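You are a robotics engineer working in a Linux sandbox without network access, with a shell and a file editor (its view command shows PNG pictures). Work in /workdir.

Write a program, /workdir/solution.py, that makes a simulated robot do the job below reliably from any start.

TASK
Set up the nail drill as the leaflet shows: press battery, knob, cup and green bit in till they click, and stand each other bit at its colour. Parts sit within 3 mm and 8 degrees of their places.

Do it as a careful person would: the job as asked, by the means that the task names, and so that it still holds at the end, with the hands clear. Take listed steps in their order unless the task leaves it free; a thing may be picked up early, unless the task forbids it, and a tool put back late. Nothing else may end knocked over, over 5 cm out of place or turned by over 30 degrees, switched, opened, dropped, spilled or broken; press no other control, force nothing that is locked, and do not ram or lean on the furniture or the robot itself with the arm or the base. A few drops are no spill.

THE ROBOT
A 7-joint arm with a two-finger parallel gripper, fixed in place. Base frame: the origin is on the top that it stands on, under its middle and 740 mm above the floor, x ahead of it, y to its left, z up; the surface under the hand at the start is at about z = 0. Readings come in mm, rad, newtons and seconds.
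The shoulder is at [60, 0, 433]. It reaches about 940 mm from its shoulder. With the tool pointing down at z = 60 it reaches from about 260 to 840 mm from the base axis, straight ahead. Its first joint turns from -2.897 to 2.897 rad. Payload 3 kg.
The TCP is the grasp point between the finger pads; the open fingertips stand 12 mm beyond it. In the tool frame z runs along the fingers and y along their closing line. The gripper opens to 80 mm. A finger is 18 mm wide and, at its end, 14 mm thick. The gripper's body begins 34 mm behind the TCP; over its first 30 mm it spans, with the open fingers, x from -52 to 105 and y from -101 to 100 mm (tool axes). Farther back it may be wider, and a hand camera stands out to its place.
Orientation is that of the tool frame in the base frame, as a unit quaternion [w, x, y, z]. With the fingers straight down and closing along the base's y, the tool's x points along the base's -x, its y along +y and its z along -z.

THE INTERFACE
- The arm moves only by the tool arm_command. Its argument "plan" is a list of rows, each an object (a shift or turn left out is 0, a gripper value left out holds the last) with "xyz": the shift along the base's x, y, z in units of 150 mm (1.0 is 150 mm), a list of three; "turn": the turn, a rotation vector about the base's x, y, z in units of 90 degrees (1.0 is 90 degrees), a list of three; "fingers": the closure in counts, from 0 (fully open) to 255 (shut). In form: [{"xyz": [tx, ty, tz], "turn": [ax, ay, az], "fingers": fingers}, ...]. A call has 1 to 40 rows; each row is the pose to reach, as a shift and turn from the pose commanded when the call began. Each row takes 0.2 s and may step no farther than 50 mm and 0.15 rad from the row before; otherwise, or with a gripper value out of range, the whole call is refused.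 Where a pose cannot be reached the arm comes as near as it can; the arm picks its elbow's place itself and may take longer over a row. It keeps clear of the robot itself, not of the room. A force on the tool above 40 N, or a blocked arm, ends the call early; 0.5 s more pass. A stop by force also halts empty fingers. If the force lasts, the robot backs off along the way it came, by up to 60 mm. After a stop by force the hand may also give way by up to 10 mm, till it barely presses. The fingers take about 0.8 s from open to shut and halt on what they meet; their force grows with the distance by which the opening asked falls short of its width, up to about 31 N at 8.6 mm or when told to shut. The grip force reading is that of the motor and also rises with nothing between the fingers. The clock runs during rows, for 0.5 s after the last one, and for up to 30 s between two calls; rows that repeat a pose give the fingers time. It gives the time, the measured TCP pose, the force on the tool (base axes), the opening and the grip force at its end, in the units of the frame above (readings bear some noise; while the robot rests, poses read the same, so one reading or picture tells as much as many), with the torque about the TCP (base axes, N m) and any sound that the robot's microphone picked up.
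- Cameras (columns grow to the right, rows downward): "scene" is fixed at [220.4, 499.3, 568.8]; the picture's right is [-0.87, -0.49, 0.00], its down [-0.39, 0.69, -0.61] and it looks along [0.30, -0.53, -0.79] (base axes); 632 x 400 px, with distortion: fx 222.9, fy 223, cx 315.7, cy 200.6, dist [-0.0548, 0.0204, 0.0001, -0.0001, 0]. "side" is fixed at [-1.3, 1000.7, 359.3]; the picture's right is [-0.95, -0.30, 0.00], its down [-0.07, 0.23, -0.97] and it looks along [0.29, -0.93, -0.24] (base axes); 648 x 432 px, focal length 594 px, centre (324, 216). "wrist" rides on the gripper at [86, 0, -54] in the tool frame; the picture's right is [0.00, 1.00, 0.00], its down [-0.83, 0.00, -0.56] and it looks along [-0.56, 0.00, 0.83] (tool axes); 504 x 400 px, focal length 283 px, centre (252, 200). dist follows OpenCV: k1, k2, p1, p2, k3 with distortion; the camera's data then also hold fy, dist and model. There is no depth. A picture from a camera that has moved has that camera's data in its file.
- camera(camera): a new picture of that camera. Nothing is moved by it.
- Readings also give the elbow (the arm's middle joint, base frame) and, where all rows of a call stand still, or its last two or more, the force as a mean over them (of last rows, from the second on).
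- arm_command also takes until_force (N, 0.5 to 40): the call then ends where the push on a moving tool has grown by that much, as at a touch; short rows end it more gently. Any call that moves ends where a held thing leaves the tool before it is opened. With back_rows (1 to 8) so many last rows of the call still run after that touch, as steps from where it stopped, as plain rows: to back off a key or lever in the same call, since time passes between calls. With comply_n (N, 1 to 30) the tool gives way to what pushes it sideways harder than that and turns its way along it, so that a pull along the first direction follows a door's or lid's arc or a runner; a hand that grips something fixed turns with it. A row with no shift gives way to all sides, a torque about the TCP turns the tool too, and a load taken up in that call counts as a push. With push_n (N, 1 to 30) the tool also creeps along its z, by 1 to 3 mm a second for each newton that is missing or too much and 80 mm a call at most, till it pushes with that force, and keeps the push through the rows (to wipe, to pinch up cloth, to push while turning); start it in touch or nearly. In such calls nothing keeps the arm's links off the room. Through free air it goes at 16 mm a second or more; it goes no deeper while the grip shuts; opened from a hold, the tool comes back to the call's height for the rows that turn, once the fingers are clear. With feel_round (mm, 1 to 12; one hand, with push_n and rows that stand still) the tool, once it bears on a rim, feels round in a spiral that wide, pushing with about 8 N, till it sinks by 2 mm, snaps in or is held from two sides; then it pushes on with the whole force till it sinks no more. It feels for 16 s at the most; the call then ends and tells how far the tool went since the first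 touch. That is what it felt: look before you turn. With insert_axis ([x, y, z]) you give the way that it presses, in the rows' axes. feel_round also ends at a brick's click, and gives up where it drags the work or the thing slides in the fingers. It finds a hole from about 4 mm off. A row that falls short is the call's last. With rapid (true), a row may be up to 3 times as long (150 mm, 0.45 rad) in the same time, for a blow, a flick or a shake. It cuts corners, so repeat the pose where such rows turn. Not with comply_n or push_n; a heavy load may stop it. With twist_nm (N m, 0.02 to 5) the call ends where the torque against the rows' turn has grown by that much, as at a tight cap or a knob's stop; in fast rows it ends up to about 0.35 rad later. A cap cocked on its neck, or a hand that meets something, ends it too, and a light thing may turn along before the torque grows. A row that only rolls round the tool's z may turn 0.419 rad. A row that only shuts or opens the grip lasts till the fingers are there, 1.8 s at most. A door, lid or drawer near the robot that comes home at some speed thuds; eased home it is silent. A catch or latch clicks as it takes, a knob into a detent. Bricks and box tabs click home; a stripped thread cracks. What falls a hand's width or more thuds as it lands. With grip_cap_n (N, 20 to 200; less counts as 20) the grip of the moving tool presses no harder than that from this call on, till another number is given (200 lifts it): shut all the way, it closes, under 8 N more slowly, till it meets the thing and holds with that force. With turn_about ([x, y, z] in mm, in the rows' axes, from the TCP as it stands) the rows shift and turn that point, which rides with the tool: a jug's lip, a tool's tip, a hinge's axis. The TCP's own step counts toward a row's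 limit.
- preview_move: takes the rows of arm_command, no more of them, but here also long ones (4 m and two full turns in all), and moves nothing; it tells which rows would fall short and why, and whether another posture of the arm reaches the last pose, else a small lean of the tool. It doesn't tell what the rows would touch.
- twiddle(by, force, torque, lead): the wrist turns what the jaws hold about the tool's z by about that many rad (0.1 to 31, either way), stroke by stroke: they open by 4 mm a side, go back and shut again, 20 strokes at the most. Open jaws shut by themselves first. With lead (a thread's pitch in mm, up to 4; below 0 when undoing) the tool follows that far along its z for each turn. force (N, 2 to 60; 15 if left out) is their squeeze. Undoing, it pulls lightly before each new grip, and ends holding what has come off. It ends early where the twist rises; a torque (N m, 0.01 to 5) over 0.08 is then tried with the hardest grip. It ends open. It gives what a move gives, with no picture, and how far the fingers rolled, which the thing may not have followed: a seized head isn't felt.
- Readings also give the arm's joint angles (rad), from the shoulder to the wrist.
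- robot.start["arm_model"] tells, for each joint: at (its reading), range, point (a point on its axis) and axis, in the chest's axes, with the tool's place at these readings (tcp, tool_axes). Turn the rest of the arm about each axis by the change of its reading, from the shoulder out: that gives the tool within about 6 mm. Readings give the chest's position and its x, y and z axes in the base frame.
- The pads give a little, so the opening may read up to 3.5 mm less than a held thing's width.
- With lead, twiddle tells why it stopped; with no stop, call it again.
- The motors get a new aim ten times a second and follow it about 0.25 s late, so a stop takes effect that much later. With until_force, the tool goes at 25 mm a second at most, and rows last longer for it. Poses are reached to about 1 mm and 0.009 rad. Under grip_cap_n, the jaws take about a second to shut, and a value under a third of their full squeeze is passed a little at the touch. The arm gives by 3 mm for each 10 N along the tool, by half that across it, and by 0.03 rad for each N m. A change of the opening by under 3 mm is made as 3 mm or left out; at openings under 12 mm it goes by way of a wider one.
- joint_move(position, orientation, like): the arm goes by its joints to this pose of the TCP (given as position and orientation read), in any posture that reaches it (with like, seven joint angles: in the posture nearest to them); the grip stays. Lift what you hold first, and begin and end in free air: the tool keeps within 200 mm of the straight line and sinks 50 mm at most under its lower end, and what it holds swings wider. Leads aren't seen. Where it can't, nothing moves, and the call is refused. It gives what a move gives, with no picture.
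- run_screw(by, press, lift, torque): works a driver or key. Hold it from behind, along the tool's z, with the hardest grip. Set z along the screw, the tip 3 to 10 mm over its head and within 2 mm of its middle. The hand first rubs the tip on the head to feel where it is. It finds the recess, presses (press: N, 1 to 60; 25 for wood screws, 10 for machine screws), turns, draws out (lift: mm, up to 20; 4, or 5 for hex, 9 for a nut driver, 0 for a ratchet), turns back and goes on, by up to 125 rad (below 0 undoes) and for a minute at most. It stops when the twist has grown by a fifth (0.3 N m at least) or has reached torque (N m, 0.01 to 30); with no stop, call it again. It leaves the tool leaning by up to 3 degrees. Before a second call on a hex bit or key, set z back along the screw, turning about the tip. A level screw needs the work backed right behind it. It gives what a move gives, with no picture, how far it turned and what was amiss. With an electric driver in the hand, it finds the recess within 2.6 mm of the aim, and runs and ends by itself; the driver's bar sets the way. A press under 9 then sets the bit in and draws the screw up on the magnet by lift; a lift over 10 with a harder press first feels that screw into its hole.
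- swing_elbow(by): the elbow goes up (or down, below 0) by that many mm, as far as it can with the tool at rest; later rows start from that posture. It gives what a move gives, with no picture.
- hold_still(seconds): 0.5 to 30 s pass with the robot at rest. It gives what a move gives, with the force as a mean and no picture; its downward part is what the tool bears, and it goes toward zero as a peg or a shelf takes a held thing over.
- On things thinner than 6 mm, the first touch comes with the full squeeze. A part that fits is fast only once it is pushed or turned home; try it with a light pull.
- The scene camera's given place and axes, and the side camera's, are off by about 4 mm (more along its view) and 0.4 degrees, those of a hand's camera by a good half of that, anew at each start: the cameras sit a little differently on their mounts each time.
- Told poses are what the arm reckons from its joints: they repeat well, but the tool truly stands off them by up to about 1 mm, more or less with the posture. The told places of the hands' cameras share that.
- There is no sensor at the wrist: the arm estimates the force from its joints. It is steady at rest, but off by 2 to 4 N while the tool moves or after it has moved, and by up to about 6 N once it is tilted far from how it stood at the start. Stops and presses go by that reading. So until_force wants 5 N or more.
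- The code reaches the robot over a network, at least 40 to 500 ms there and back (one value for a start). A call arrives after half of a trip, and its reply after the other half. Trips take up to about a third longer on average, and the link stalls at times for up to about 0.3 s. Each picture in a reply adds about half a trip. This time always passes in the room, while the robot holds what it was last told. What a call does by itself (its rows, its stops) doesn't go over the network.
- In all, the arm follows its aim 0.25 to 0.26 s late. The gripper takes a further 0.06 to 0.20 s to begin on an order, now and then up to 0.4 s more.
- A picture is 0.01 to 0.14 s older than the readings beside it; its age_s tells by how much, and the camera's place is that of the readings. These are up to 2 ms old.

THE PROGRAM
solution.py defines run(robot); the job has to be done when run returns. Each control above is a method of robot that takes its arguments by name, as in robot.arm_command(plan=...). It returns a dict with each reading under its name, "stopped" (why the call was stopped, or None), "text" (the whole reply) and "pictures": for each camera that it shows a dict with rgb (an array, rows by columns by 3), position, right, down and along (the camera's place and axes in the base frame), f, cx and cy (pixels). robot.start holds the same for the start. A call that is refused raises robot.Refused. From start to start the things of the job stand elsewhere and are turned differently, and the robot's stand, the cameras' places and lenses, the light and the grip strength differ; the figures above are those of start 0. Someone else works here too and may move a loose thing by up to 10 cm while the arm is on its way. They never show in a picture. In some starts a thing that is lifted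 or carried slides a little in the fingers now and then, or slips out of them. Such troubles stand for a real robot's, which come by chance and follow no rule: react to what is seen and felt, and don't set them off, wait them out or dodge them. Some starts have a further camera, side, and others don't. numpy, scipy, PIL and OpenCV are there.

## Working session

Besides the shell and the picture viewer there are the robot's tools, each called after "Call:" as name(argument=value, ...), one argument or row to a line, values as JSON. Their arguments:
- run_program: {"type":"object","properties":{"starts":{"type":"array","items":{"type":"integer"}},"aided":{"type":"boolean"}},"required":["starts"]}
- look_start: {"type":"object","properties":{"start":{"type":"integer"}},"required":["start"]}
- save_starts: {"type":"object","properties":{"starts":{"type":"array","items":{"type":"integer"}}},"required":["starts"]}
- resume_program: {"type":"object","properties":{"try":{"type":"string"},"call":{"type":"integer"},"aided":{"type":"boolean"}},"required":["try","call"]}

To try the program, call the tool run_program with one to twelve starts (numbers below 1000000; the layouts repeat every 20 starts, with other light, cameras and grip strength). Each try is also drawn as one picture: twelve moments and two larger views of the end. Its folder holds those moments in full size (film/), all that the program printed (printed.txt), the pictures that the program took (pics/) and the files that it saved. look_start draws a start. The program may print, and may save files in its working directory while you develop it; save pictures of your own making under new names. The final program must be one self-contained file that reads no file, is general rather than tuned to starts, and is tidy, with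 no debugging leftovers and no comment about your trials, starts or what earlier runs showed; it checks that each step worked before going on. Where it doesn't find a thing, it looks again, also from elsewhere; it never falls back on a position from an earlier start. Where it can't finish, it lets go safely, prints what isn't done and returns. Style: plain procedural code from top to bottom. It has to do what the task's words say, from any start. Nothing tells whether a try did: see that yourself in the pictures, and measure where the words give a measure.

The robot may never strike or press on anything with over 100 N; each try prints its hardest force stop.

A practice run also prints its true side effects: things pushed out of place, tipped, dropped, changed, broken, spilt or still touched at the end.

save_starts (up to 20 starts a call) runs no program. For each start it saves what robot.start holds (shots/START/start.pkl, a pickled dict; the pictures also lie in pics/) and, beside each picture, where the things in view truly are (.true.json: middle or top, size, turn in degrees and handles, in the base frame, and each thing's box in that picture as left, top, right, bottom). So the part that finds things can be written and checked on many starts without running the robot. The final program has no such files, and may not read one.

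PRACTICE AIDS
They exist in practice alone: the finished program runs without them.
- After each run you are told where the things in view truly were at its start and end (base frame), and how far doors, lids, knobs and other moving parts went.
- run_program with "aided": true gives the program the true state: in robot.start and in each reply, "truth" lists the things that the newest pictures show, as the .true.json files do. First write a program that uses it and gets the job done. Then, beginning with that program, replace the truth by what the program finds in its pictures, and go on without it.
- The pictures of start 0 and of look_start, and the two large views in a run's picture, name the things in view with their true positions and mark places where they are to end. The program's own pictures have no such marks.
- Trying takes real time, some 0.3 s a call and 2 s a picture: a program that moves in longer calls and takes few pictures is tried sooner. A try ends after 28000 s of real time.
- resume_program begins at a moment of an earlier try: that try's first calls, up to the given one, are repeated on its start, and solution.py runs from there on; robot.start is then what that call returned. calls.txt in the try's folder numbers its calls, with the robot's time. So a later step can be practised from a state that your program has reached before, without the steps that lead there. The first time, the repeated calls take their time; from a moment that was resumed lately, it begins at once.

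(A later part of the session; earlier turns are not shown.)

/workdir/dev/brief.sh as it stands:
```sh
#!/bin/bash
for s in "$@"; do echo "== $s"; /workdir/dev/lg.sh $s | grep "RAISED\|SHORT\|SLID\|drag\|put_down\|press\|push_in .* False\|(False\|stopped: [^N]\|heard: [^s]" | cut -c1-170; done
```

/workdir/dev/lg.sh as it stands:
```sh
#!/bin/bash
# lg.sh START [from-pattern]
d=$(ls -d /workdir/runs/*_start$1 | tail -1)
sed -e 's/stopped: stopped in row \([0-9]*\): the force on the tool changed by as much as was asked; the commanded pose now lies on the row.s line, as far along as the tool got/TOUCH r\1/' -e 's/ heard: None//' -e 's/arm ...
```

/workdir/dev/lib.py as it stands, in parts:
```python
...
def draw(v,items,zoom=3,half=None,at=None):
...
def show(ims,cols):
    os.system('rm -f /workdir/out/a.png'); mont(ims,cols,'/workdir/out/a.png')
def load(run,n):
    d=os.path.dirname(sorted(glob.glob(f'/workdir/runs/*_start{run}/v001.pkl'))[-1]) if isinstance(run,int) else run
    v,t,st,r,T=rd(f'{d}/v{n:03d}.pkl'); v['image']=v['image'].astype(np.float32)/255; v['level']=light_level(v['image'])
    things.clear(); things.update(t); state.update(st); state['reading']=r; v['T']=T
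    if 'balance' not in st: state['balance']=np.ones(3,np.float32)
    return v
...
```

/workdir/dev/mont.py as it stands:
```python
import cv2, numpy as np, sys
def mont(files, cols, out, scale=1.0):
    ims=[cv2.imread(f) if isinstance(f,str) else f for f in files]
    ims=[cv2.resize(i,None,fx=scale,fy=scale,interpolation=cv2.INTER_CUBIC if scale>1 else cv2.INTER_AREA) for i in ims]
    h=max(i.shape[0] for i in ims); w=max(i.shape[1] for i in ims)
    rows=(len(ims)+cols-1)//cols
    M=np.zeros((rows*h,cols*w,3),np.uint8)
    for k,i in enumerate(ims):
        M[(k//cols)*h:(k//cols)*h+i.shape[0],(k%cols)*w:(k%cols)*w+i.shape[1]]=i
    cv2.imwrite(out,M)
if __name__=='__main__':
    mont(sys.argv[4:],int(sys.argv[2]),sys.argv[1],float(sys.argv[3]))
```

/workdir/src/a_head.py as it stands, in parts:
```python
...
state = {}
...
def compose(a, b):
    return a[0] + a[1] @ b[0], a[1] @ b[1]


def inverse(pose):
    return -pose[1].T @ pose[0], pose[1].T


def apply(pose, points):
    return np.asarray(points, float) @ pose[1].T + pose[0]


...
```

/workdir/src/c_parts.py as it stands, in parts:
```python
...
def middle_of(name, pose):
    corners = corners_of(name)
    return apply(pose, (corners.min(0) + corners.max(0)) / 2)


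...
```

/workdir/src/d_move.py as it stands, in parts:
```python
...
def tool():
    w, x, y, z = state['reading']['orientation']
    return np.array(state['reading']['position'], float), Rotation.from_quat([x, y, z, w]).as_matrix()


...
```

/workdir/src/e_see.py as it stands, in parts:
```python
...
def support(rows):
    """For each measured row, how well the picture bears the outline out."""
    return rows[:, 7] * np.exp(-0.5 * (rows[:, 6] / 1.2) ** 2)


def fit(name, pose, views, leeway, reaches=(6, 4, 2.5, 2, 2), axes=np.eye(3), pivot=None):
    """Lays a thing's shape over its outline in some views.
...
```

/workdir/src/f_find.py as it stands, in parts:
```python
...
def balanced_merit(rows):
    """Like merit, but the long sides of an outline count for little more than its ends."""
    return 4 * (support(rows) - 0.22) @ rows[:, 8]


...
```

Call:
run_program(
  starts=[380,382,383,385,388,389,393,394,396,397,398,399],
  aided=true,
)

```text
start 380: the program ran to its end; ended at 1179 s after 713 calls; force stops 0; side effects: none; picture: runs/044_start380/film.png
truly, at the start (base frame, mm): nail drill dock middle [327.0, 165.0, 26.0], turned 162.0 degrees; drill handpiece middle [303.0, 368.0, 59.0], turned 82.0 degrees; polishing bit middle [310.0, -129.0, 28.0], turned 100.0 degrees; polishing bit middle [334.0, -42.0, 29.0], turned 100.0 degrees; polishing bit middle [257.0, -56.0, 27.0], turned 100.0 degrees; drill battery pack middle [194.0, 454.0, 49.0], turned -78.0 degrees; speed knob middle [209.0, 377.0, 29.0], turned 82.0 degrees; handpiece cup middle [485.0, 463.0, 15.0], turned 63.0 degrees; polishing bit middle [226.0, -143.0, 30.0], turned 100.0 degrees; nail drill leaflet middle [554.0, 199.0, 133.0], turned -90.0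 degrees; nail drill parts board middle [263.0, -95.0, 10.0], turned -80.0 degrees
truly, at the end (base frame, mm): nail drill dock middle [327.0, 165.0, 26.0], turned 162.0 degrees; drill handpiece middle [267.0, 161.0, 99.0], turned -65.0 degrees; polishing bit middle [383.0, 184.0, 45.0], turned -51.0 degrees; polishing bit middle [353.0, 194.0, 46.0], turned 117.0 degrees; polishing bit middle [323.0, 204.0, 46.0], turned -48.0 degrees; polishing bit middle [292.0, 214.0, 44.0], turned 140.0 degrees; drill battery pack middle [374.0, 127.0, 44.0], turned 162.0 degrees; speed knob middle [321.0, 146.0, 49.0], turned 52.0 degrees; handpiece cup middle [267.0, 161.0, 50.0], turned -45.0 degrees; polishing bit middle [267.0, 161.0, 163.0], turned 172.0 degrees; nail drill leaflet middle [554.0, 199.0, 133.0], turned -90.0 degrees; nail drill parts board middle [264.0, -95.0, 10.0], turned -80.0 degrees
The nail drill is set up.
cpu 271 pictures 119

start 382: the program ran to its end; ended at 1316 s after 745 calls; force stops 0; side effects: none; picture: runs/044_start382/film.png
truly, at the start (base frame, mm): nail drill dock middle [312.0, 194.0, 26.0], turned 147.0 degrees; drill handpiece middle [321.0, 390.0, 59.0], turned 87.0 degrees; polishing bit middle [314.0, -135.0, 28.0], turned 91.0 degrees; polishing bit middle [192.0, -57.0, 29.0], turned 91.0 degrees; polishing bit middle [351.0, -53.0, 29.0], turned 91.0 degrees; polishing bit middle [285.0, 23.0, 5.0], turned -87.0 degrees; drill battery pack middle [205.0, 467.0, 49.0], turned -73.0 degrees; speed knob middle [226.0, 390.0, 29.0], turned 87.0 degrees; handpiece cup middle [321.0, 465.0, 30.0], turned 87.0 degrees; polishing bit middle [229.0, -136.0, 30.0], turned 91.0 degrees; nail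 drill leaflet middle [576.0, 179.0, 133.0], turned -90.0 degrees; nail drill parts board middle [273.0, -95.0, 10.0], turned -89.0 degrees
truly, at the end (base frame, mm): nail drill dock middle [311.0, 194.0, 26.0], turned 147.0 degrees; drill handpiece middle [252.0, 206.0, 99.0], turned 105.0 degrees; polishing bit middle [371.0, 198.0, 45.0], turned 113.0 degrees; polishing bit middle [344.0, 216.0, 46.0], turned 80.0 degrees; polishing bit middle [317.0, 233.0, 46.0], turned 61.0 degrees; polishing bit middle [291.0, 251.0, 44.0], turned -90.0 degrees; drill battery pack middle [346.0, 145.0, 43.0], turned 147.0 degrees; speed knob middle [300.0, 177.0, 49.0], turned 161.0 degrees; handpiece cup middle [252.0, 206.0, 50.0], turned 33.0 degrees; polishing bit middle [252.0, 206.0, 163.0], turned 169.0 degrees; nail drill leaflet middle [576.0, 179.0, 133.0], turned -90.0 degrees; nail drill parts board middle [273.0, -95.0, 10.0], turned -89.0 degrees
Trouble: the camera could not get near.
The nail drill is set up.
cpu 313 pictures 124

start 383: the program ran to its end; ended at 1230 s after 747 calls; force stops 0; side effects: none; picture: runs/044_start383/film.png
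truly, at the start (base frame, mm): nail drill dock middle [335.0, 217.0, 26.0], turned 8.0 degrees; drill handpiece middle [331.0, 461.0, 59.0], turned 84.0 degrees; polishing bit middle [290.0, -12.0, 28.0], turned 90.0 degrees; polishing bit middle [170.0, 69.0, 29.0], turned 90.0 degrees; polishing bit middle [329.0, 69.0, 29.0], turned 90.0 degrees; polishing bit middle [250.0, 69.0, 27.0], turned 90.0 degrees; drill battery pack middle [220.0, 543.0, 49.0], turned -76.0 degrees; speed knob middle [236.0, 466.0, 29.0], turned 84.0 degrees; handpiece cup middle [415.0, 542.0, 21.0], turned 3.0 degrees; polishing bit middle [205.0, -11.0, 30.0], turned 90.0 degrees; nail drill parts board middle [275.0, 502.0, 10.0], turned -96.0 degrees
truly, at the end (base frame, mm): nail drill dock middle [335.0, 217.0, 26.0], turned 8.0 degrees; drill handpiece middle [387.0, 246.0, 99.0], turned -95.0 degrees; polishing bit middle [293.0, 175.0, 45.0], turned -150.0 degrees; polishing bit middle [324.0, 179.0, 46.0], turned -45.0 degrees; polishing bit middle [356.0, 184.0, 46.0], turned 164.0 degrees; polishing bit middle [388.0, 188.0, 44.0], turned 0.0 degrees; drill battery pack middle [277.0, 231.0, 44.0], turned 8.0 degrees; speed knob middle [332.0, 237.0, 49.0], turned 79.0 degrees; handpiece cup middle [388.0, 247.0, 50.0], turned 71.0 degrees; polishing bit middle [387.0, 246.0, 163.0], turned 119.0 degrees; nail drill parts board middle [250.0, 29.0, 10.0], turned -90.0 degrees; nail drill leaflet middle [579.0, 242.0, 133.0], turned -89.0 degrees
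Trouble: the cup is not where it was.
The nail drill is set up.
cpu 328 pictures 133

start 385: the program ran to its end; ended at 1280 s after 864 calls; force stops 0; side effects: none; picture: runs/044_start385/film.png
truly, at the start (base frame, mm): nail drill dock middle [315.0, 203.0, 26.0], turned -43.0 degrees; drill handpiece middle [340.0, 383.0, 59.0], turned 90.0 degrees; polishing bit middle [320.0, -114.0, 28.0], turned 95.0 degrees; polishing bit middle [194.0, -44.0, 29.0], turned 95.0 degrees; polishing bit middle [352.0, -30.0, 29.0], turned 95.0 degrees; polishing bit middle [273.0, -37.0, 27.0], turned 95.0 degrees; drill battery pack middle [220.0, 453.0, 49.0], turned -70.0 degrees; speed knob middle [245.0, 378.0, 29.0], turned 90.0 degrees; handpiece cup middle [427.0, 398.0, 15.0], turned 76.0 degrees; polishing bit middle [235.0, -120.0, 30.0], turned 95.0 degrees; nail drill parts board middle [280.0, 418.0, 10.0], turned -90.0 degrees; nail drill leaflet middle [556.0, 44.0, 133.0], turned -97.0 degrees; nail drill parts board middle [277.0, -77.0, 10.0], turned -85.0 degrees
truly, at the end (base frame, mm): nail drill dock middle [315.0, 203.0, 26.0], turned -43.0 degrees; drill handpiece middle [371.0, 181.0, 99.0], turned -172.0 degrees; polishing bit middle [256.0, 208.0, 45.0], turned -87.0 degrees; polishing bit middle [279.0, 187.0, 46.0], turned -113.0 degrees; polishing bit middle [303.0, 166.0, 46.0], turned 80.0 degrees; polishing bit middle [326.0, 144.0, 44.0], turned 0.0 degrees; drill battery pack middle [289.0, 257.0, 44.0], turned -43.0 degrees; speed knob middle [329.0, 218.0, 49.0], turned -103.0 degrees; handpiece cup middle [371.0, 181.0, 50.0], turned -82.0 degrees; polishing bit middle [371.0, 181.0, 163.0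], turned 165.0 degrees; nail drill leaflet middle [556.0, 44.0, 133.0], turned -97.0 degrees; nail drill parts board middle [277.0, -77.0, 10.0], turned -85.0 degrees
Trouble: the cup is not seen in the fingers.
Trouble: the cup is not seen in the fingers.
Trouble: the arm found no way.
Trouble: the arm found no way.
The nail drill is set up.
cpu 325 pictures 125

start 388: the program ran to its end; ended at 1147 s after 782 calls; force stops 0; side effects: none; picture: runs/044_start388/film.png
truly, at the start (base frame, mm): nail drill dock middle [318.0, 162.0, 26.0], turned 87.0 degrees; drill handpiece middle [317.0, 367.0, 59.0], turned 97.0 degrees; polishing bit middle [310.0, -135.0, 28.0], turned 95.0 degrees; polishing bit middle [183.0, -64.0, 29.0], turned 95.0 degrees; polishing bit middle [341.0, -51.0, 29.0], turned 95.0 degrees; polishing bit middle [268.0, 27.0, 4.0], turned 139.0 degrees; drill battery pack middle [190.0, 422.0, 49.0], turned -63.0 degrees; speed knob middle [224.0, 351.0, 29.0], turned 97.0 degrees; handpiece cup middle [304.0, 441.0, 30.0], turned 97.0 degrees; polishing bit middle [224.0, -141.0, 30.0], turned 95.0 degrees; nail drill leaflet middle [569.0, 76.0, 133.0], turned -91.0 degrees; nail drill parts board middle [266.0, -97.0, 10.0], turned -85.0 degrees
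truly, at the end (base frame, mm): nail drill dock middle [318.0, 162.0, 26.0], turned 87.0 degrees; drill handpiece middle [299.0, 219.0, 99.0], turned 79.0 degrees; polishing bit middle [352.0, 113.0, 45.0], turned 57.0 degrees; polishing bit middle [354.0, 144.0, 46.0], turned 44.0 degrees; polishing bit middle [355.0, 176.0, 46.0], turned 2.0 degrees; polishing bit middle [356.0, 208.0, 44.0], turned -14.0 degrees; drill battery pack middle [294.0, 107.0, 44.0], turned -92.0 degrees; speed knob middle [298.0, 163.0, 49.0], turned -3.0 degrees; handpiece cup middle [299.0, 219.0, 50.0], turned 18.0 degrees; polishing bit middle [299.0, 219.0, 163.0], turned 111.0 degrees; nail drill leaflet middle [569.0, 76.0, 133.0], turned -91.0 degrees; nail drill parts board middle [266.0, -97.0, 10.0], turned -85.0 degrees
The nail drill is set up.
cpu 377 pictures 121

start 389: the program ran to its end; ended at 1144 s after 743 calls; force stops 0; side effects: none; picture: runs/044_start389/film.png
truly, at the start (base frame, mm): nail drill dock middle [384.0, -48.0, 26.0], turned -52.0 degrees; drill handpiece middle [564.0, 120.0, 59.0], turned 54.0 degrees; polishing bit middle [190.0, -239.0, 28.0], turned 47.0 degrees; polishing bit middle [157.0, -98.0, 29.0], turned 47.0 degrees; polishing bit middle [274.0, -205.0, 29.0], turned 47.0 degrees; polishing bit middle [317.0, -120.0, 5.0], turned -102.0 degrees; drill battery pack middle [508.0, 247.0, 49.0], turned -106.0 degrees; speed knob middle [484.0, 172.0, 29.0], turned 54.0 degrees; handpiece cup middle [676.0, 110.0, 17.0], turned -110.0 degrees; polishing bit middle [128.0, -180.0, 30.0], turned 47.0 degrees; nail drill parts board middle [536.0, 183.0, 10.0], turned -126.0 degrees; nail drill leaflet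 middle [646.0, -122.0, 133.0], turned -128.0 degrees
truly, at the end (base frame, mm): nail drill dock middle [383.0, -48.0, 26.0], turned -52.0 degrees; drill handpiece middle [435.0, -79.0, 99.0], turned -144.0 degrees; polishing bit middle [326.0, -32.0, 45.0], turned -17.0 degrees; polishing bit middle [345.0, -58.0, 46.0], turned 144.0 degrees; polishing bit middle [364.0, -83.0, 46.0], turned 81.0 degrees; polishing bit middle [384.0, -108.0, 44.0], turned -177.0 degrees; drill battery pack middle [367.0, 10.0, 44.0], turned -53.0 degrees; speed knob middle [399.0, -36.0, 49.0], turned -5.0 degrees; handpiece cup middle [435.0, -79.0, 50.0], turned 32.0 degrees; polishing bit middle [435.0, -79.0, 163.0], turned 144.0 degrees
Trouble: the arm found no way.
The nail drill is set up.
cpu 308 pictures 121

start 393: the program ran to its end; ended at 1526 s after 787 calls; force stops 0; side effects: none; picture: runs/044_start393/film.png
truly, at the start (base frame, mm): nail drill dock middle [302.0, 126.0, 26.0], turned -113.0 degrees; drill handpiece middle [308.0, 312.0, 59.0], turned 84.0 degrees; polishing bit middle [312.0, -179.0, 28.0], turned 88.0 degrees; polishing bit middle [194.0, -94.0, 29.0], turned 88.0 degrees; polishing bit middle [353.0, -99.0, 29.0], turned 88.0 degrees; polishing bit middle [257.0, -18.0, 5.0], turned 69.0 degrees; drill battery pack middle [196.0, 394.0, 49.0], turned -76.0 degrees; speed knob middle [213.0, 316.0, 29.0], turned 84.0 degrees; handpiece cup middle [423.0, 375.0, 15.0], turned -83.0 degrees; polishing bit middle [226.0, -175.0, 30.0], turned 88.0 degrees; nail drill parts board middle [252.0, 353.0, 10.0], turned -96.0 degrees; nail drill leaflet middle [531.0, 13.0, 133.0], turned -92.0 degrees
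truly, at the end (base frame, mm): nail drill dock middle [302.0, 125.0, 26.0], turned -113.0 degrees; drill handpiece middle [308.0, 312.0, 59.0], turned 84.0 degrees; polishing bit middle [312.0, -179.0, 28.0], turned 88.0 degrees; polishing bit middle [194.0, -94.0, 29.0], turned 88.0 degrees; polishing bit middle [353.0, -99.0, 29.0], turned 88.0 degrees; polishing bit middle [328.0, 337.0, 25.0], turned 116.0 degrees; drill battery pack middle [344.0, 168.0, 44.0], turned -114.0 degrees; speed knob middle [336.0, 127.0, 54.0], turned -176.0 degrees; handpiece cup middle [423.0, 375.0, 15.0], turned -83.0 degrees; polishing bit middle [226.0, -175.0, 30.0], turned 88.0 degrees; nail drill leaflet middle [531.0, 13.0, 133.0], turned -92.0 degrees
truly, parts that move: window sash turns from 0 (shut) to 80 (open) degrees: 0 at the start, 0 to 0 on the way, 0 at the end
No click was heard from the knob.
Trouble: the knob is not where it was.
Trouble: the knob or its place was not found.
Trouble: the camera could not get near.
Trouble: the knob or its place was not found.
Trouble: the camera could not get near.
Trouble: the knob or its place was not found.
Trouble: the knob or its place was not found.
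Not done: knob, cup, handpiece, green, black, red, blue, yellow
cpu 612 pictures 173

start 394: the program ran to its end; ended at 1354 s after 870 calls; force stops 0; side effects: none; picture: runs/044_start394/film.png
truly, at the start (base frame, mm): nail drill dock middle [399.0, 2.0, 26.0], turned 156.0 degrees; drill handpiece middle [544.0, 89.0, 59.0], turned 33.0 degrees; polishing bit middle [186.0, -235.0, 28.0], turned 53.0 degrees; polishing bit middle [231.0, -42.0, 7.0], turned -126.0 degrees; polishing bit middle [265.0, -193.0, 29.0], turned 53.0 degrees; polishing bit middle [241.0, -59.0, 5.0], turned 57.0 degrees; drill battery pack middle [536.0, 228.0, 49.0], turned -127.0 degrees; speed knob middle [487.0, 166.0, 29.0], turned 33.0 degrees; handpiece cup middle [604.0, 134.0, 30.0], turned 33.0 degrees; polishing bit middle [118.0, -183.0, 30.0], turned 53.0 degrees; nail drill leaflet middle [586.0, -168.0, 133.0], turned -133.0 degrees; nail drill parts board middle [178.0, -178.0, 10.0], turned -127.0 degrees
truly, at the end (base frame, mm): nail drill dock middle [399.0, 2.0, 26.0], turned 156.0 degrees; drill handpiece middle [340.0, 5.0, 99.0], turned -129.0 degrees; polishing bit middle [458.0, 15.0, 45.0], turned 59.0 degrees; polishing bit middle [429.0, 28.0, 46.0], turned 28.0 degrees; polishing bit middle [399.0, 41.0, 46.0], turned -150.0 degrees; polishing bit middle [370.0, 55.0, 44.0], turned -60.0 degrees; drill battery pack middle [441.0, -41.0, 44.0], turned 156.0 degrees; speed knob middle [391.0, -16.0, 49.0], turned 133.0 degrees; handpiece cup middle [339.0, 5.0, 50.0], turned -119.0 degrees; polishing bit middle [339.0, 5.0, 163.0], turned 117.0 degrees
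Trouble: the black is not where it was.
Trouble: the cup slipped out of the fingers.
The nail drill is set up.
cpu 405 pictures 146

start 396: the program ran to its end; ended at 1204 s after 726 calls; force stops 0; side effects: none; picture: runs/044_start396/film.png
truly, at the start (base frame, mm): nail drill dock middle [265.0, 104.0, 26.0], turned 163.0 degrees; drill handpiece middle [282.0, 276.0, 59.0], turned 83.0 degrees; polishing bit middle [247.0, -227.0, 28.0], turned 88.0 degrees; polishing bit middle [129.0, -143.0, 29.0], turned 88.0 degrees; polishing bit middle [288.0, -147.0, 29.0], turned 88.0 degrees; polishing bit middle [195.0, -68.0, 5.0], turned 115.0 degrees; drill battery pack middle [172.0, 360.0, 49.0], turned -77.0 degrees; speed knob middle [187.0, 283.0, 29.0], turned 83.0 degrees; handpiece cup middle [287.0, 351.0, 30.0], turned 83.0 degrees; polishing bit middle [162.0, -224.0, 30.0], turned 88.0 degrees; nail drill leaflet middle [512.0, 87.0, 133.0], turned -86.0 degrees; nail drill parts board middle [208.0, -185.0, 10.0], turned -92.0 degrees
truly, at the end (base frame, mm): nail drill dock middle [265.0, 104.0, 26.0], turned 163.0 degrees; drill handpiece middle [205.0, 99.0, 99.0], turned 31.0 degrees; polishing bit middle [321.0, 125.0, 45.0], turned -119.0 degrees; polishing bit middle [290.0, 134.0, 46.0], turned -151.0 degrees; polishing bit middle [260.0, 143.0, 46.0], turned 63.0 degrees; polishing bit middle [229.0, 152.0, 44.0], turned -30.0 degrees; drill battery pack middle [312.0, 67.0, 44.0], turned 164.0 degrees; speed knob middle [259.0, 85.0, 49.0], turned 67.0 degrees; handpiece cup middle [205.0, 99.0, 50.0], turned 36.0 degrees; polishing bit middle [205.0, 99.0, 163.0], turned -168.0 degrees; nail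 drill leaflet middle [512.0, 87.0, 133.0], turned -86.0 degrees
The nail drill is set up.
cpu 235 pictures 119

start 397: the program ran to its end; ended at 2526 s after 1217 calls; force stops 2, the hardest at 40 N; side effects: none; picture: runs/044_start397/film.png
truly, at the start (base frame, mm): nail drill dock middle [353.0, 196.0, 26.0], turned -76.0 degrees; drill handpiece middle [318.0, 383.0, 59.0], turned 97.0 degrees; polishing bit middle [320.0, -123.0, 28.0], turned 90.0 degrees; polishing bit middle [173.0, 23.0, 7.0], turned 78.0 degrees; polishing bit middle [359.0, -42.0, 29.0], turned 90.0 degrees; polishing bit middle [299.0, 36.0, 5.0], turned -69.0 degrees; drill battery pack middle [190.0, 438.0, 49.0], turned -63.0 degrees; speed knob middle [224.0, 367.0, 29.0], turned 97.0 degrees; handpiece cup middle [304.0, 457.0, 30.0], turned 97.0 degrees; polishing bit middle [235.0, -122.0, 30.0], turned 90.0 degrees; nail drill leaflet middle [559.0, 118.0, 133.0], turned -86.0 degrees; nail drill parts board middle [280.0, -82.0, 10.0], turned -90.0 degrees
truly, at the end (base frame, mm): nail drill dock middle [353.0, 196.0, 26.0], turned -77.0 degrees; drill handpiece middle [387.0, 147.0, 99.0], turned 108.0 degrees; polishing bit middle [307.0, 235.0, 45.0], turned -45.0 degrees; polishing bit middle [314.0, 203.0, 46.0], turned 44.0 degrees; polishing bit middle [322.0, 172.0, 46.0], turned 21.0 degrees; polishing bit middle [329.0, 141.0, 44.0], turned 165.0 degrees; drill battery pack middle [362.0, 255.0, 44.0], turned -78.0 degrees; speed knob middle [372.0, 200.0, 49.0], turned 95.0 degrees; handpiece cup middle [387.0, 146.0, 50.0], turned 92.0 degrees; polishing bit middle [387.0, 147.0, 163.0], turned 152.0 degrees; nail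 drill leaflet middle [559.0, 118.0, 133.0], turned -86.0 degrees; nail drill parts board middle [280.0, -82.0, 10.0], turned -90.0 degrees
Trouble: the arm found no way.
Trouble: the blue is not where it was.
Trouble: the yellow slipped out of the fingers.
Trouble: the hand has no room.
Trouble: the hand has no room.
Trouble: the hand has no room.
Trouble: the hand has no room.
Trouble: the yellow slipped out of the fingers.
The nail drill is set up.
cpu 781 pictures 192

start 398: the program ran to its end; ended at 1700 s after 868 calls; force stops 0; side effects: none; picture: runs/044_start398/film.png
truly, at the start (base frame, mm): nail drill dock middle [291.0, 259.0, 26.0], turned -96.0 degrees; drill handpiece middle [318.0, 444.0, 59.0], turned 72.0 degrees; polishing bit middle [294.0, -33.0, 28.0], turned 94.0 degrees; polishing bit middle [206.0, 125.0, 7.0], turned -90.0 degrees; polishing bit middle [326.0, 51.0, 29.0], turned 95.0 degrees; polishing bit middle [274.0, 113.0, 5.0], turned 114.0 degrees; drill battery pack middle [225.0, 547.0, 49.0], turned -88.0 degrees; speed knob middle [226.0, 468.0, 29.0], turned 72.0 degrees; handpiece cup middle [336.0, 517.0, 30.0], turned 72.0 degrees; polishing bit middle [208.0, -39.0, 30.0], turned 95.0 degrees; nail drill leaflet middle [530.0, 210.0, 133.0], turned -90.0 degrees; nail drill parts board middle [250.0, 4.0, 10.0], turned -85.0 degrees; nail drill parts board middle [272.0, 495.0, 10.0], turned -108.0 degrees
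truly, at the end (base frame, mm): nail drill dock middle [291.0, 259.0, 26.0], turned -96.0 degrees; drill handpiece middle [307.0, 201.0, 99.0], turned -133.0 degrees; polishing bit middle [260.0, 310.0, 45.0], turned 122.0 degrees; polishing bit middle [257.0, 279.0, 46.0], turned 15.0 degrees; polishing bit middle [253.0, 247.0, 46.0], turned 167.0 degrees; polishing bit middle [614.0, -36.0, 5.0], turned -81.0 degrees; drill battery pack middle [319.0, 312.0, 44.0], turned -97.0 degrees; speed knob middle [311.0, 257.0, 49.0], turned 173.0 degrees; handpiece cup middle [307.0, 201.0, 50.0], turned 59.0 degrees; polishing bit middle [307.0, 201.0, 163.0], turned 124.0 degrees; nail drill leaflet middle [530.0, 210.0, 133.0], turned -90.0 degrees; nail drill parts board middle [250.0, 4.0, 10.0], turned -85.0 degrees
Trouble: the black slipped out of the fingers.
Trouble: the camera could not get near.
Trouble: the hand has no room.
Trouble: the hand has no room.
Trouble: the hand has no room.
Trouble: the hand cannot get at the black.
Trouble: the hand has no room.
Trouble: the hand has no room.
Not done: black
cpu 650 pictures 137

start 399: the program ran to its end; ended at 909 s after 647 calls; force stops 0; side effects: none; picture: runs/044_start399/film.png
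truly, at the start (base frame, mm): nail drill dock middle [260.0, -196.0, 26.0], turned -35.0 degrees; drill handpiece middle [438.0, -35.0, 59.0], turned 62.0 degrees; polishing bit middle [54.0, -382.0, 28.0], turned 48.0 degrees; polishing bit middle [54.0, -209.0, 21.0], turned 168.0 degrees; polishing bit middle [137.0, -348.0, 29.0], turned 48.0 degrees; polishing bit middle [79.0, -295.0, 27.0], turned 48.0 degrees; drill battery pack middle [365.0, 83.0, 49.0], turned -98.0 degrees; speed knob middle [352.0, 5.0, 29.0], turned 62.0 degrees; handpiece cup middle [469.0, 33.0, 30.0], turned 62.0 degrees; polishing bit middle [-8.0, -324.0, 30.0], turned 48.0 degrees; nail drill leaflet middle [435.0, -380.0, 133.0], turned -136.0 degrees
truly, at the end (base frame, mm): nail drill dock middle [260.0, -196.0, 26.0], turned -35.0 degrees; drill handpiece middle [319.0, -210.0, 99.0], turned 16.0 degrees; polishing bit middle [199.0, -197.0, 45.0], turned 113.0 degrees; polishing bit middle [226.0, -216.0, 46.0], turned -84.0 degrees; polishing bit middle [252.0, -234.0, 46.0], turned 154.0 degrees; polishing bit middle [278.0, -253.0, 44.0], turned 15.0 degrees; drill battery pack middle [227.0, -145.0, 44.0], turned 144.0 degrees; speed knob middle [271.0, -179.0, 49.0], turned -168.0 degrees; handpiece cup middle [318.0, -210.0, 50.0], turned -29.0 degrees; polishing bit middle [319.0, -210.0, 163.0], turned 118.0 degrees; nail drill parts board middle [401.0, 24.0, 10.0], turned -118.0 degrees
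The nail drill is set up.
cpu 204 pictures 110
```

```bash
cd /workdir; sed -n '/prepare knob/,$p' runs/044_start393/log.txt | sed 's/stopped: stopped in row \([0-9]*\): the force on the tool changed.*heard/TOUCH r\1 heard/' | grep -v REFUSED | cut -c1-200 | head -60
```

```text
508s prepare knob v50 c276 cpu5 
522s refine knob v51 c282 cpu0 [213.3 316.8  19.3] err [ 0.3  0.7 -0.6] tilt 0:0
524s refine knob v52 c284 cpu0 [213.1 316.9  19.1] err [ 0.1  0.9 -0.8] tilt 0:0
526s refine knob v53 c286 cpu0 [213.1 316.9  19.2] err [ 0.1  0.9 -0.7] tilt 0:0
532s    grasped grip@[-0.   0.   4.2] tip@[ 0.  -0.  15.2]
532s measure_hold  v54 c291 cpu1 grip@[-0.2 -0.5  3.9] tip@[ 0.  -0.4 14.9] slant 0.9 side -0.1 gap 28.2 err [ 0.5  0.9 -0.5] tilt 1:0
532s pick knob v54 c291 cpu3 
532s find_low_way  v54 c291 cpu1 [293.2 115.3]
548s refine dock v55 c305 cpu0 [302.5 125.7  39.9] err [ 0.5 -0.3 -0.1] tilt 0:0
548s measure_hold  v55 c305 cpu1 grip@[-0.6 -0.4 13.3] tip@[-1.3 -0.3 24.3] slant -3.5 side -0.6 gap 27.9 err [-6.9 -5.3 -5.9] tilt 4:1
548s    SLID from grasped grip@[-0.   0.   4.2] tip@[ 0.  -0.  15.2]
550s refine dock v56 c307 cpu0 [302.5 125.6  39.8] err [ 0.5 -0.4 -0.2] tilt 0:0
550s measure_hold  v56 c307 cpu1 grip@[-0.4 -0.2 13.4] tip@[-1.  -0.2 24.4] slant -3.0 side -0.4 gap 27.9 err [-6.1 -5.  -6.3] tilt 0:4
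553s refine dock v57 c309 cpu0 [302.4 125.6  39.7] err [ 0.4 -0.4 -0.3] tilt 0:0
553s measure_hold  v57 c309 cpu1 grip@[-0.5 -0.5 13.4] tip@[-1.1 -0.4 24.4] slant -3.1 side -0.6 gap 27.9 err [-5.9 -5.  -6.9] tilt 0:3
555s    arm_command call 312 TOUCH r8 heard: None F [0.2, -0.1, 3.1] at [320.7, 117.3, 69.7] gap 27.9
576s push_in knob v57 c335 cpu0 True left [ 2.8  1.7 -6.5] F [6.4, 2.7, 35.2] 
576s offset_from_seat knob v58 c336 cpu0 -0.5132715077780929 err [-10.2  -7.3  -6.2] tilt 0:29
586s    arm_command call 342 TOUCH r14 heard: None F [-1.1, -1.8, 1.2] at [320.8, 117.7, 82.6] gap 0.0
601s push_in knob v58 c356 cpu0 True left [2.8 2.2 9.5] F [2.2, 0.3, 33.6] 
604s press knob v58 c357 cpu0 
604s offset_from_seat knob v59 c358 cpu0 None err [-15.2  -9.3  -5.2] tilt 0:23
622s offset_from_seat knob v61 c367 cpu0 None err [-15.2  -9.3  -5.2] tilt 0:23
622s place knob RAISED Failed('the knob is not where it was') v 61 call 367
638s survey  v67 c381 cpu0 [50, 15, -20, -55, -90, 85]
664s offset_from_seat knob v69 c391 cpu0 None err [-15.2  -9.3  -5.2] tilt 0:23
703s inspect knob v71 c410 cpu6 (False, array([360.9, 170.8,  31.7]))
716s inspect knob v73 c417 cpu6 (False, array([239.7,  76.9,  52.3]))
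736s inspect knob v75 c427 cpu6 (False, array([310.5,  52.6,  39.1]))
764s inspect knob v77 c437 cpu6 (False, array([290.9, 203. ,  52.5]))
780s inspect knob v79 c445 cpu6 (False, array([274.9, 201. ,  52.6]))
780s take_stock  v79 c445 cpu53 
802s survey  v85 c461 cpu2 [50, 15, -20, -55, -90, 85]
826s offset_from_seat knob v87 c467 cpu0 None err [-15.2  -9.3  -5.2] tilt 0:23
838s inspect knob v89 c474 cpu8 (False, array([362.3, 170.8,  29.1]))
856s inspect knob v91 c482 cpu8 (False, array([307.3,  50. ,  29.9]))
898s inspect knob v93 c500 cpu12 (False, array([-116. , -309.5,   11.5]))
953s inspect knob v95 c516 cpu12 (False, array([295.7, 202.7,  48.4]))
969s inspect knob v97 c524 cpu7 (False, array([292.3, 201.8,  50.9]))
969s take_stock  v97 c524 cpu77 
994s survey  v103 c540 cpu3 [50, 15, -20, -55, -90, 85]
1014s offset_from_seat knob v105 c545 cpu0 None err [-15.2  -9.3  -5.2] tilt 0:23
1036s inspect knob v107 c556 cpu9 (False, array([308.8,  51.1,  32.5]))
1036s inspect knob RAISED Failed('the camera could not get near') v 107 call 556
1036s take_stock  RAISED Failed('the camera could not get near') v 107 call 556
1058s survey  v113 c570 cpu2 [50, 15, -20, -55, -90, 85]
1080s offset_from_seat knob v115 c576 cpu0 None err [-15.2  -9.3  -5.2] tilt 0:23
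1099s inspect knob v117 c587 cpu6 (False, array([361.5, 170.1,  30. ]))
1115s inspect knob v119 c595 cpu7 (False, array([242.7,  75.9,  29.6]))
1131s inspect knob v121 c603 cpu5 (False, array([309.1,  50.5,  30.5]))
1158s inspect knob v123 c611 cpu6 (False, array([296.9, 202.8,  43.8]))
1171s inspect knob v125 c618 cpu4 (False, array([290.9, 204.1,  53.2]))
1171s take_stock  v125 c618 cpu54 
1193s survey  v131 c633 cpu3 [50, 15, -20, -55, -90, 85]
1212s offset_from_seat knob v133 c639 cpu0 None err [-15.2  -9.3  -5.2] tilt 0:23
1226s inspect knob v135 c647 cpu7 (False, array([359.3, 170.4,  33.6]))
1241s inspect knob v137 c655 cpu6 (False, array([309.8,  51.3,  34.5]))
1241s inspect knob RAISED Failed('the camera could not get near') v 137 call 655
1241s take_stock  RAISED Failed('the camera could not get near') v 137 call 655
1258s survey  v143 c668 cpu0 [50, 15, -20, -55, -90, 85]
```

```bash
cd /workdir; dev/brief.sh 398 397 385 389 382 383 394 | cut -c1-150
```

```text
== 398
407s put_down v34 c188 cpu23 
525s put_down v40 c243 cpu5 
592s joint_move call 274 stopped: the held thing left the tool; the commanded pose is now the measured one heard: thud F [-1.3, -1.4, -1.2] at [515.9,
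594s put_down RAISED Failed('the black slipped out of the fingers') v 44 call 274
594s prepare black RAISED Failed('the black slipped out of the fingers') v 44 call 274
637s inspect black v50 c296 cpu5 (False, array([453.5, 1. , 41.2]))
660s inspect black v52 c305 cpu7 (False, array([296.1, 345.7, 35. ]))
677s inspect black v54 c313 cpu5 (False, array([278.3, 176.3, 41.2]))
693s inspect black v56 c319 cpu4 (False, array([316.7, 220.5, 35.6]))
703s inspect black v58 c324 (False, array([300.4, 210.5, 30.5]))
770s SHORT [0.3 -0.5 3.1] call 371 time_s: 771.2 position: [319.4, 312.8, 74.3] orientation: [-0.002, -0.664, 0.748, -0.005] force: [-2.6, 1.9, 6.0] t
1278s inspect black RAISED Failed('the camera could not get near') v 112 call 699
1278s take_stock RAISED Failed('the camera could not get near') v 112 call 699
1531s plan_drag black v136 c858 cpu8 None
1563s drag black RAISED Failed('the hand has no room') v 136 call 859
1563s prepare black RAISED Failed('the hand has no room') v 136 call 859
1563s plan_drag black v136 c859 cpu9 None
1595s drag black RAISED Failed('the hand has no room') v 136 call 860
1595s prepare black RAISED Failed('the hand has no room') v 136 call 860
1595s plan_drag black v136 c860 cpu10 None
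1626s drag black RAISED Failed('the hand has no room') v 136 call 861
1626s prepare black RAISED Failed('the hand has no room') v 136 call 861
1626s plan_drag black v136 c861 cpu10 None
1658s drag black RAISED Failed('the hand has no room') v 136 call 862
1658s prepare black RAISED Failed('the hand has no room') v 136 call 862
1658s plan_drag black v136 c862 cpu10 None
1689s drag black RAISED Failed('the hand has no room') v 136 call 863
1689s prepare black RAISED Failed('the hand has no room') v 136 call 863
== 397
249s plan_drag blue v29 c106 cpu5 [186.8 24.7 21.7] z [-0.4 -0.3 -0.9] shift [17.5 30.3 0. ]
282s drag blue RAISED Failed('the arm found no way') v 29 call 107
282s prepare blue RAISED Failed('the arm found no way') v 29 call 107
324s call 116 stopped: stopped in row 6: the force on the tool passed its limit at 40 N (the readings are from after the stop); the commanded pose is 
421s put_down v35 c184 cpu6 
654s SHORT [0.1 -0. 3.2] call 345 time_s: 654.7 position: [388.4, 147.3, 69.3] orientation: [-0.013, -0.46, 0.888, -0.007] force: [1.0, 1.1, 5.4] torq
658s SHORT [-0.1 -0.1 3. ] call 349 time_s: 659.8 position: [388.2, 147.2, 65.1] orientation: [-0.012, -0.46, 0.888, -0.007] force: [2.0, 0.6, 5.6] to
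944s push_in black v83 c528 False left [-0.3 -0.8 17.2] F [-1.3, -2.0, 6.0] 
952s push_in black v84 c534 False left [0.2 0.2 18.5] F [-2.1, 0.0, 6.3] 
968s plan_drag blue v87 c544 cpu4 [186.5 22.1 22.3] z [-0.4 -0. -0.9] shift [17.5 30.3 0. ]
1058s drag blue v90 c572 cpu10 
1100s call 590 stopped: stopped in row 1: the force on the tool passed its limit at 40 N (the readings are from after the stop); the commanded pose is
1107s pick blue RAISED Failed('the blue is not where it was') v 93 call 592
1107s prepare blue RAISED Failed('the blue is not where it was') v 93 call 592
1147s plan_drag blue v100 c614 [180.2 29.6 21.8] z [-0.5 -0.2 -0.9] shift [24.7 24.7 0. ]
1238s drag blue v103 c638 cpu17 
1334s put_down v109 c692 cpu9 
1591s joint_move call 851 stopped: the held thing left the tool; the commanded pose is now the measured one heard: thud F [-1.4, 0.6, -1.3] at [385.5,
1593s place yellow RAISED Failed('the yellow slipped out of the fingers') v 133 call 851
1623s plan_drag yellow v140 c869 [449.8 53.6 21.5] z [0.2 0.2 -1. ] shift [-35. 0. 0.]
1704s drag yellow v143 c892 cpu10 
1704s plan_drag yellow v143 c892 [445.5 53. 21.5] z [0.1 0.2 -1. ] shift [-35. 0. 0.]
1777s drag yellow v146 c920 cpu13 
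1777s plan_drag yellow v146 c920 [441.9 54.3 21.9] z [0. 0. -1.] shift [-35. 0. 0.]
1841s drag yellow v149 c942 cpu18 
1841s plan_drag yellow v149 c942 [430.4 51.6 21.8] z [-0.1 0.1 -1. ] shift [-33.8 9.1 0. ]
1904s drag yellow v152 c966 cpu19 
1904s plan_drag yellow v152 c966 None
1911s drag yellow RAISED Failed('the hand has no room') v 152 call 967
1911s prepare yellow RAISED Failed('the hand has no room') v 152 call 967
1911s plan_drag yellow v152 c967 None
1939s drag yellow RAISED Failed('the hand has no room') v 152 call 968
1939s prepare yellow RAISED Failed('the hand has no room') v 152 call 968
1939s plan_drag yellow v152 c968 None
1962s drag yellow RAISED Failed('the hand has no room') v 152 call 969
1962s prepare yellow RAISED Failed('the hand has no room') v 152 call 969
1962s plan_drag yellow v152 c969 None
1994s drag yellow RAISED Failed('the hand has no room') v 152 call 970
1994s prepare yellow RAISED Failed('the hand has no room') v 152 call 970
2051s SLID from grasped grip@[-5.2 0. 10.1] tip@[28.9 0. 24.4]
2065s joint_move call 997 stopped: the held thing left the tool; the commanded pose is now the measured one heard: thud F [0.7, 0.7, -2.1] at [329.0, 
2067s put_down RAISED Failed('the yellow slipped out of the fingers') v 156 call 997
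2067s prepare yellow RAISED Failed('the yellow slipped out of the fingers') v 156 call 997
2102s plan_drag yellow v163 c1017 [450.2 -17.6 21.9] z [-0. -0. -1.] shift [-9.1 -33.8 0. ]
2176s drag yellow v166 c1037 cpu9 
2176s plan_drag yellow v166 c1037 [446.6 -31.5 21.9] z [0. -0. -1.] shift [-9.1 -33.8 0. ]
2242s drag yellow v169 c1063 cpu13 
2242s plan_drag yellow v169 c1063 [442.8 -47.2 21.9] z [-0. 0. -1.] shift [-0. -35. 0.]
2294s drag yellow v172 c1084 cpu10 
2335s SLID from grasped grip@[-5.1 0. 8.8] tip@[-35.8 0. -11.8]
2407s put_down v178 c1148 cpu5 
2473s SHORT [-0.6 0.6 2.9] call 1189 time_s: 2474.3 position: [297.6, 240.1, 78.2] orientation: [0.378, 0.238, 0.888, -0.11] force: [-0.1, 2.1, 6.3] t
2474s push_in yellow v185 c1189 False left [-0.8 0.9 17. ] F [-0.1, 2.1, 6.3] 
2483s push_in yellow v186 c1195 False left [0.4 -0.1 18.2] F [1.1, 0.5, 4.6] 
== 385
344s SLID from grasped grip@[0.1 0. 4.2] tip@[0.2 0. 15.2]
460s put_down v51 c276 cpu6 
483s SLID from grasped grip@[0.8 0. 3.1] tip@[23.7 0. 26.9]
511s SLID from grasped grip@[-0.5 -0.6 6.1] tip@[20.2 -3.6 31.7]
513s measure_hold RAISED Failed('the cup is not seen in the fingers') v 57 call 319
517s place cup RAISED Failed('the cup is not seen in the fingers') v 57 call 320
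517s measure_hold RAISED Failed('the cup is not seen in the fingers') v 58 call 321
567s put_down v60 c359 cpu6 
693s SLID from grasped grip@[0.3 0. 4.1] tip@[-0.8 -0. 84.1]
785s push_in green v84 c519 False left [1.9 0.8 15. ] F [-0.5, -1.3, 11.9] 
1019s pick blue RAISED Failed('the arm found no way') v 104 call 695
1031s pick yellow RAISED Failed('the arm found no way') v 104 call 696
== 389
268s SLID from grasped grip@[-3.7 0. 7.8] tip@[-39.1 -0. 4.8]
308s put_down v35 c150 cpu5 
605s put_down v57 c342 cpu37 
961s pick blue RAISED Failed('the arm found no way') v 100 call 617
== 382
160s inspect knob v19 c63 cpu8 (False, array([227.3, 394.2, 17.3]))
187s inspect knob v21 c70 cpu7 (False, array([343.2, 119.1, 51.3]))
187s inspect knob RAISED Failed('the camera could not get near') v 21 call 70
187s take_stock RAISED Failed('the camera could not get near') v 21 call 70
417s SLID from grasped grip@[3.3 0. 9.7] tip@[35.5 -0. -5.4]
460s put_down v44 c181 cpu4 
513s SLID from grasped grip@[-0.4 0. 4.4] tip@[-0.6 -0. 52.4]
664s SLID from grasped grip@[-0.1 0. 3.6] tip@[-1.1 0. 36.6]
== 383
296s SHORT [-1.1 -0.3 3.1] call 158 time_s: 297.0 position: [275.9, 230.9, 73.3] orientation: [-0.001, 0.998, 0.07, 0.001] force: [-1.7, 0.5, 6.7] tor
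424s pick cup RAISED Failed('the cup is not where it was') v 48 call 228
424s prepare cup RAISED Failed('the cup is not where it was') v 48 call 228
476s inspect cup v56 c254 cpu11 (False, array([440.2, 534.9, 15.4]))
504s inspect cup v60 c267 cpu9 (False, array([448.8, 541.1, 6.4]))
620s put_down v68 c330 
== 394
217s inspect black v29 c101 cpu7 (False, array([221.8, -49.4, -2.5]))
230s inspect black v31 c107 cpu6 (False, array([445.2, -77.4, 32.5]))
254s inspect black v33 c117 cpu8 (False, array([452.6, 161.4, 5.7]))
330s SLID from grasped grip@[1.4 0. 10.1] tip@[31.6 0. -3.1]
381s put_down v41 c179 cpu4 
429s refine black RAISED Failed('the black is not where it was') v 43 call 190
433s pick black RAISED Failed('the black is not where it was') v 43 call 192
433s prepare black RAISED Failed('the black is not where it was') v 43 call 192
619s call 339 stopped: stopped in row 7: the held thing left the tool; the commanded pose is now the measured one F [-0.3, 0.5, -1.2] at [603.1, 133.7
621s pick cup RAISED Failed('the cup slipped out of the fingers') v 69 call 339
1020s put_down v107 c606 cpu11 
1064s SLID from grasped grip@[-6.3 0. 7. ] tip@[6.7 -0. 40. ]
```

```bash
cd /workdir; cat > dev/t87.py <<'E'
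exec(open('/workdir/dev/lib.py').read())
d='/workdir/runs/044_start393'; ims=[]
for n in (54,55,57,58):
    v=load(d,n+1 if n<57 else n); h=state['hold']; v=load(d,n); T=v['T']['knob']
    print(n,apply(inverse(tool()),T['centre']),T['tilt'],tool()[1].round(2).tolist())
    p=compose(tool(),h); ims.append(draw(v,[('knob',p)],zoom=2,half=110,at=tool()[0]))
    rows=fit('knob',p,[v],(.1,)*6)[1]; print('   kept',balanced_merit(rows).round(1),support(rows).mean().round(2))
    q,rows=fit('knob',(np.array(T['centre'])-Z*9.1,np.eye(3)),[v],(2,2,2,4,4,4)); print('   true',balanced_merit(rows).round(1),support(rows).mean().round(2),middle_of('knob',q)-T['centre'])
for n in (60,61,68,69):
    v=load(d,n); T=v['T']['knob']; ims.append(draw(v,[],zoom=2,half=110,at=np.array(T['centre'])))
show(ims,4)
E
python dev/t87.py; grep -h -B1 "SLID from" runs/03[3-9]*/log.txt runs/04*/log.txt | grep -v "^--" | paste - - | awk '{print}' | sed 's/measure_hold *//; s/cpu[0-9]*//; s/tip@\[[^]]*\]//g; s/  */ /g' | cut -c1-190 | wc -l
```

```text
54 [0.43 0.47 5.3 ] 0 [[0.5, -0.87, -0.0], [-0.87, -0.5, 0.0], [-0.0, 0.0, -1.0]]
   kept 57.4 0.73
   true 59.9 0.73 [ 0.6   0.82 -0.4 ]
55 [7.81 0.24 9.18] 1 [[0.75, 0.66, -0.01], [0.66, -0.75, -0.01], [-0.02, 0.0, -1.0]]
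   kept 17.5 0.37
   true 65.2 0.57 [ 0.52  0.08 -0.2 ]
57 [ 7.52 -0.36  8.82] 3 [[0.75, 0.66, 0.04], [0.66, -0.75, 0.04], [0.05, -0.01, -1.0]]
   kept 17.4 0.38
   true 76.1 0.63 [ 0.68 -0.23 -0.94]
58 [9.3  0.2  3.24] 29 [[0.74, 0.67, 0.04], [0.66, -0.75, 0.05], [0.07, -0.01, -1.0]]
   kept -25.7 0.01
   true 69.0 0.52 [-0.8  -0.96 -1.46]
57
```

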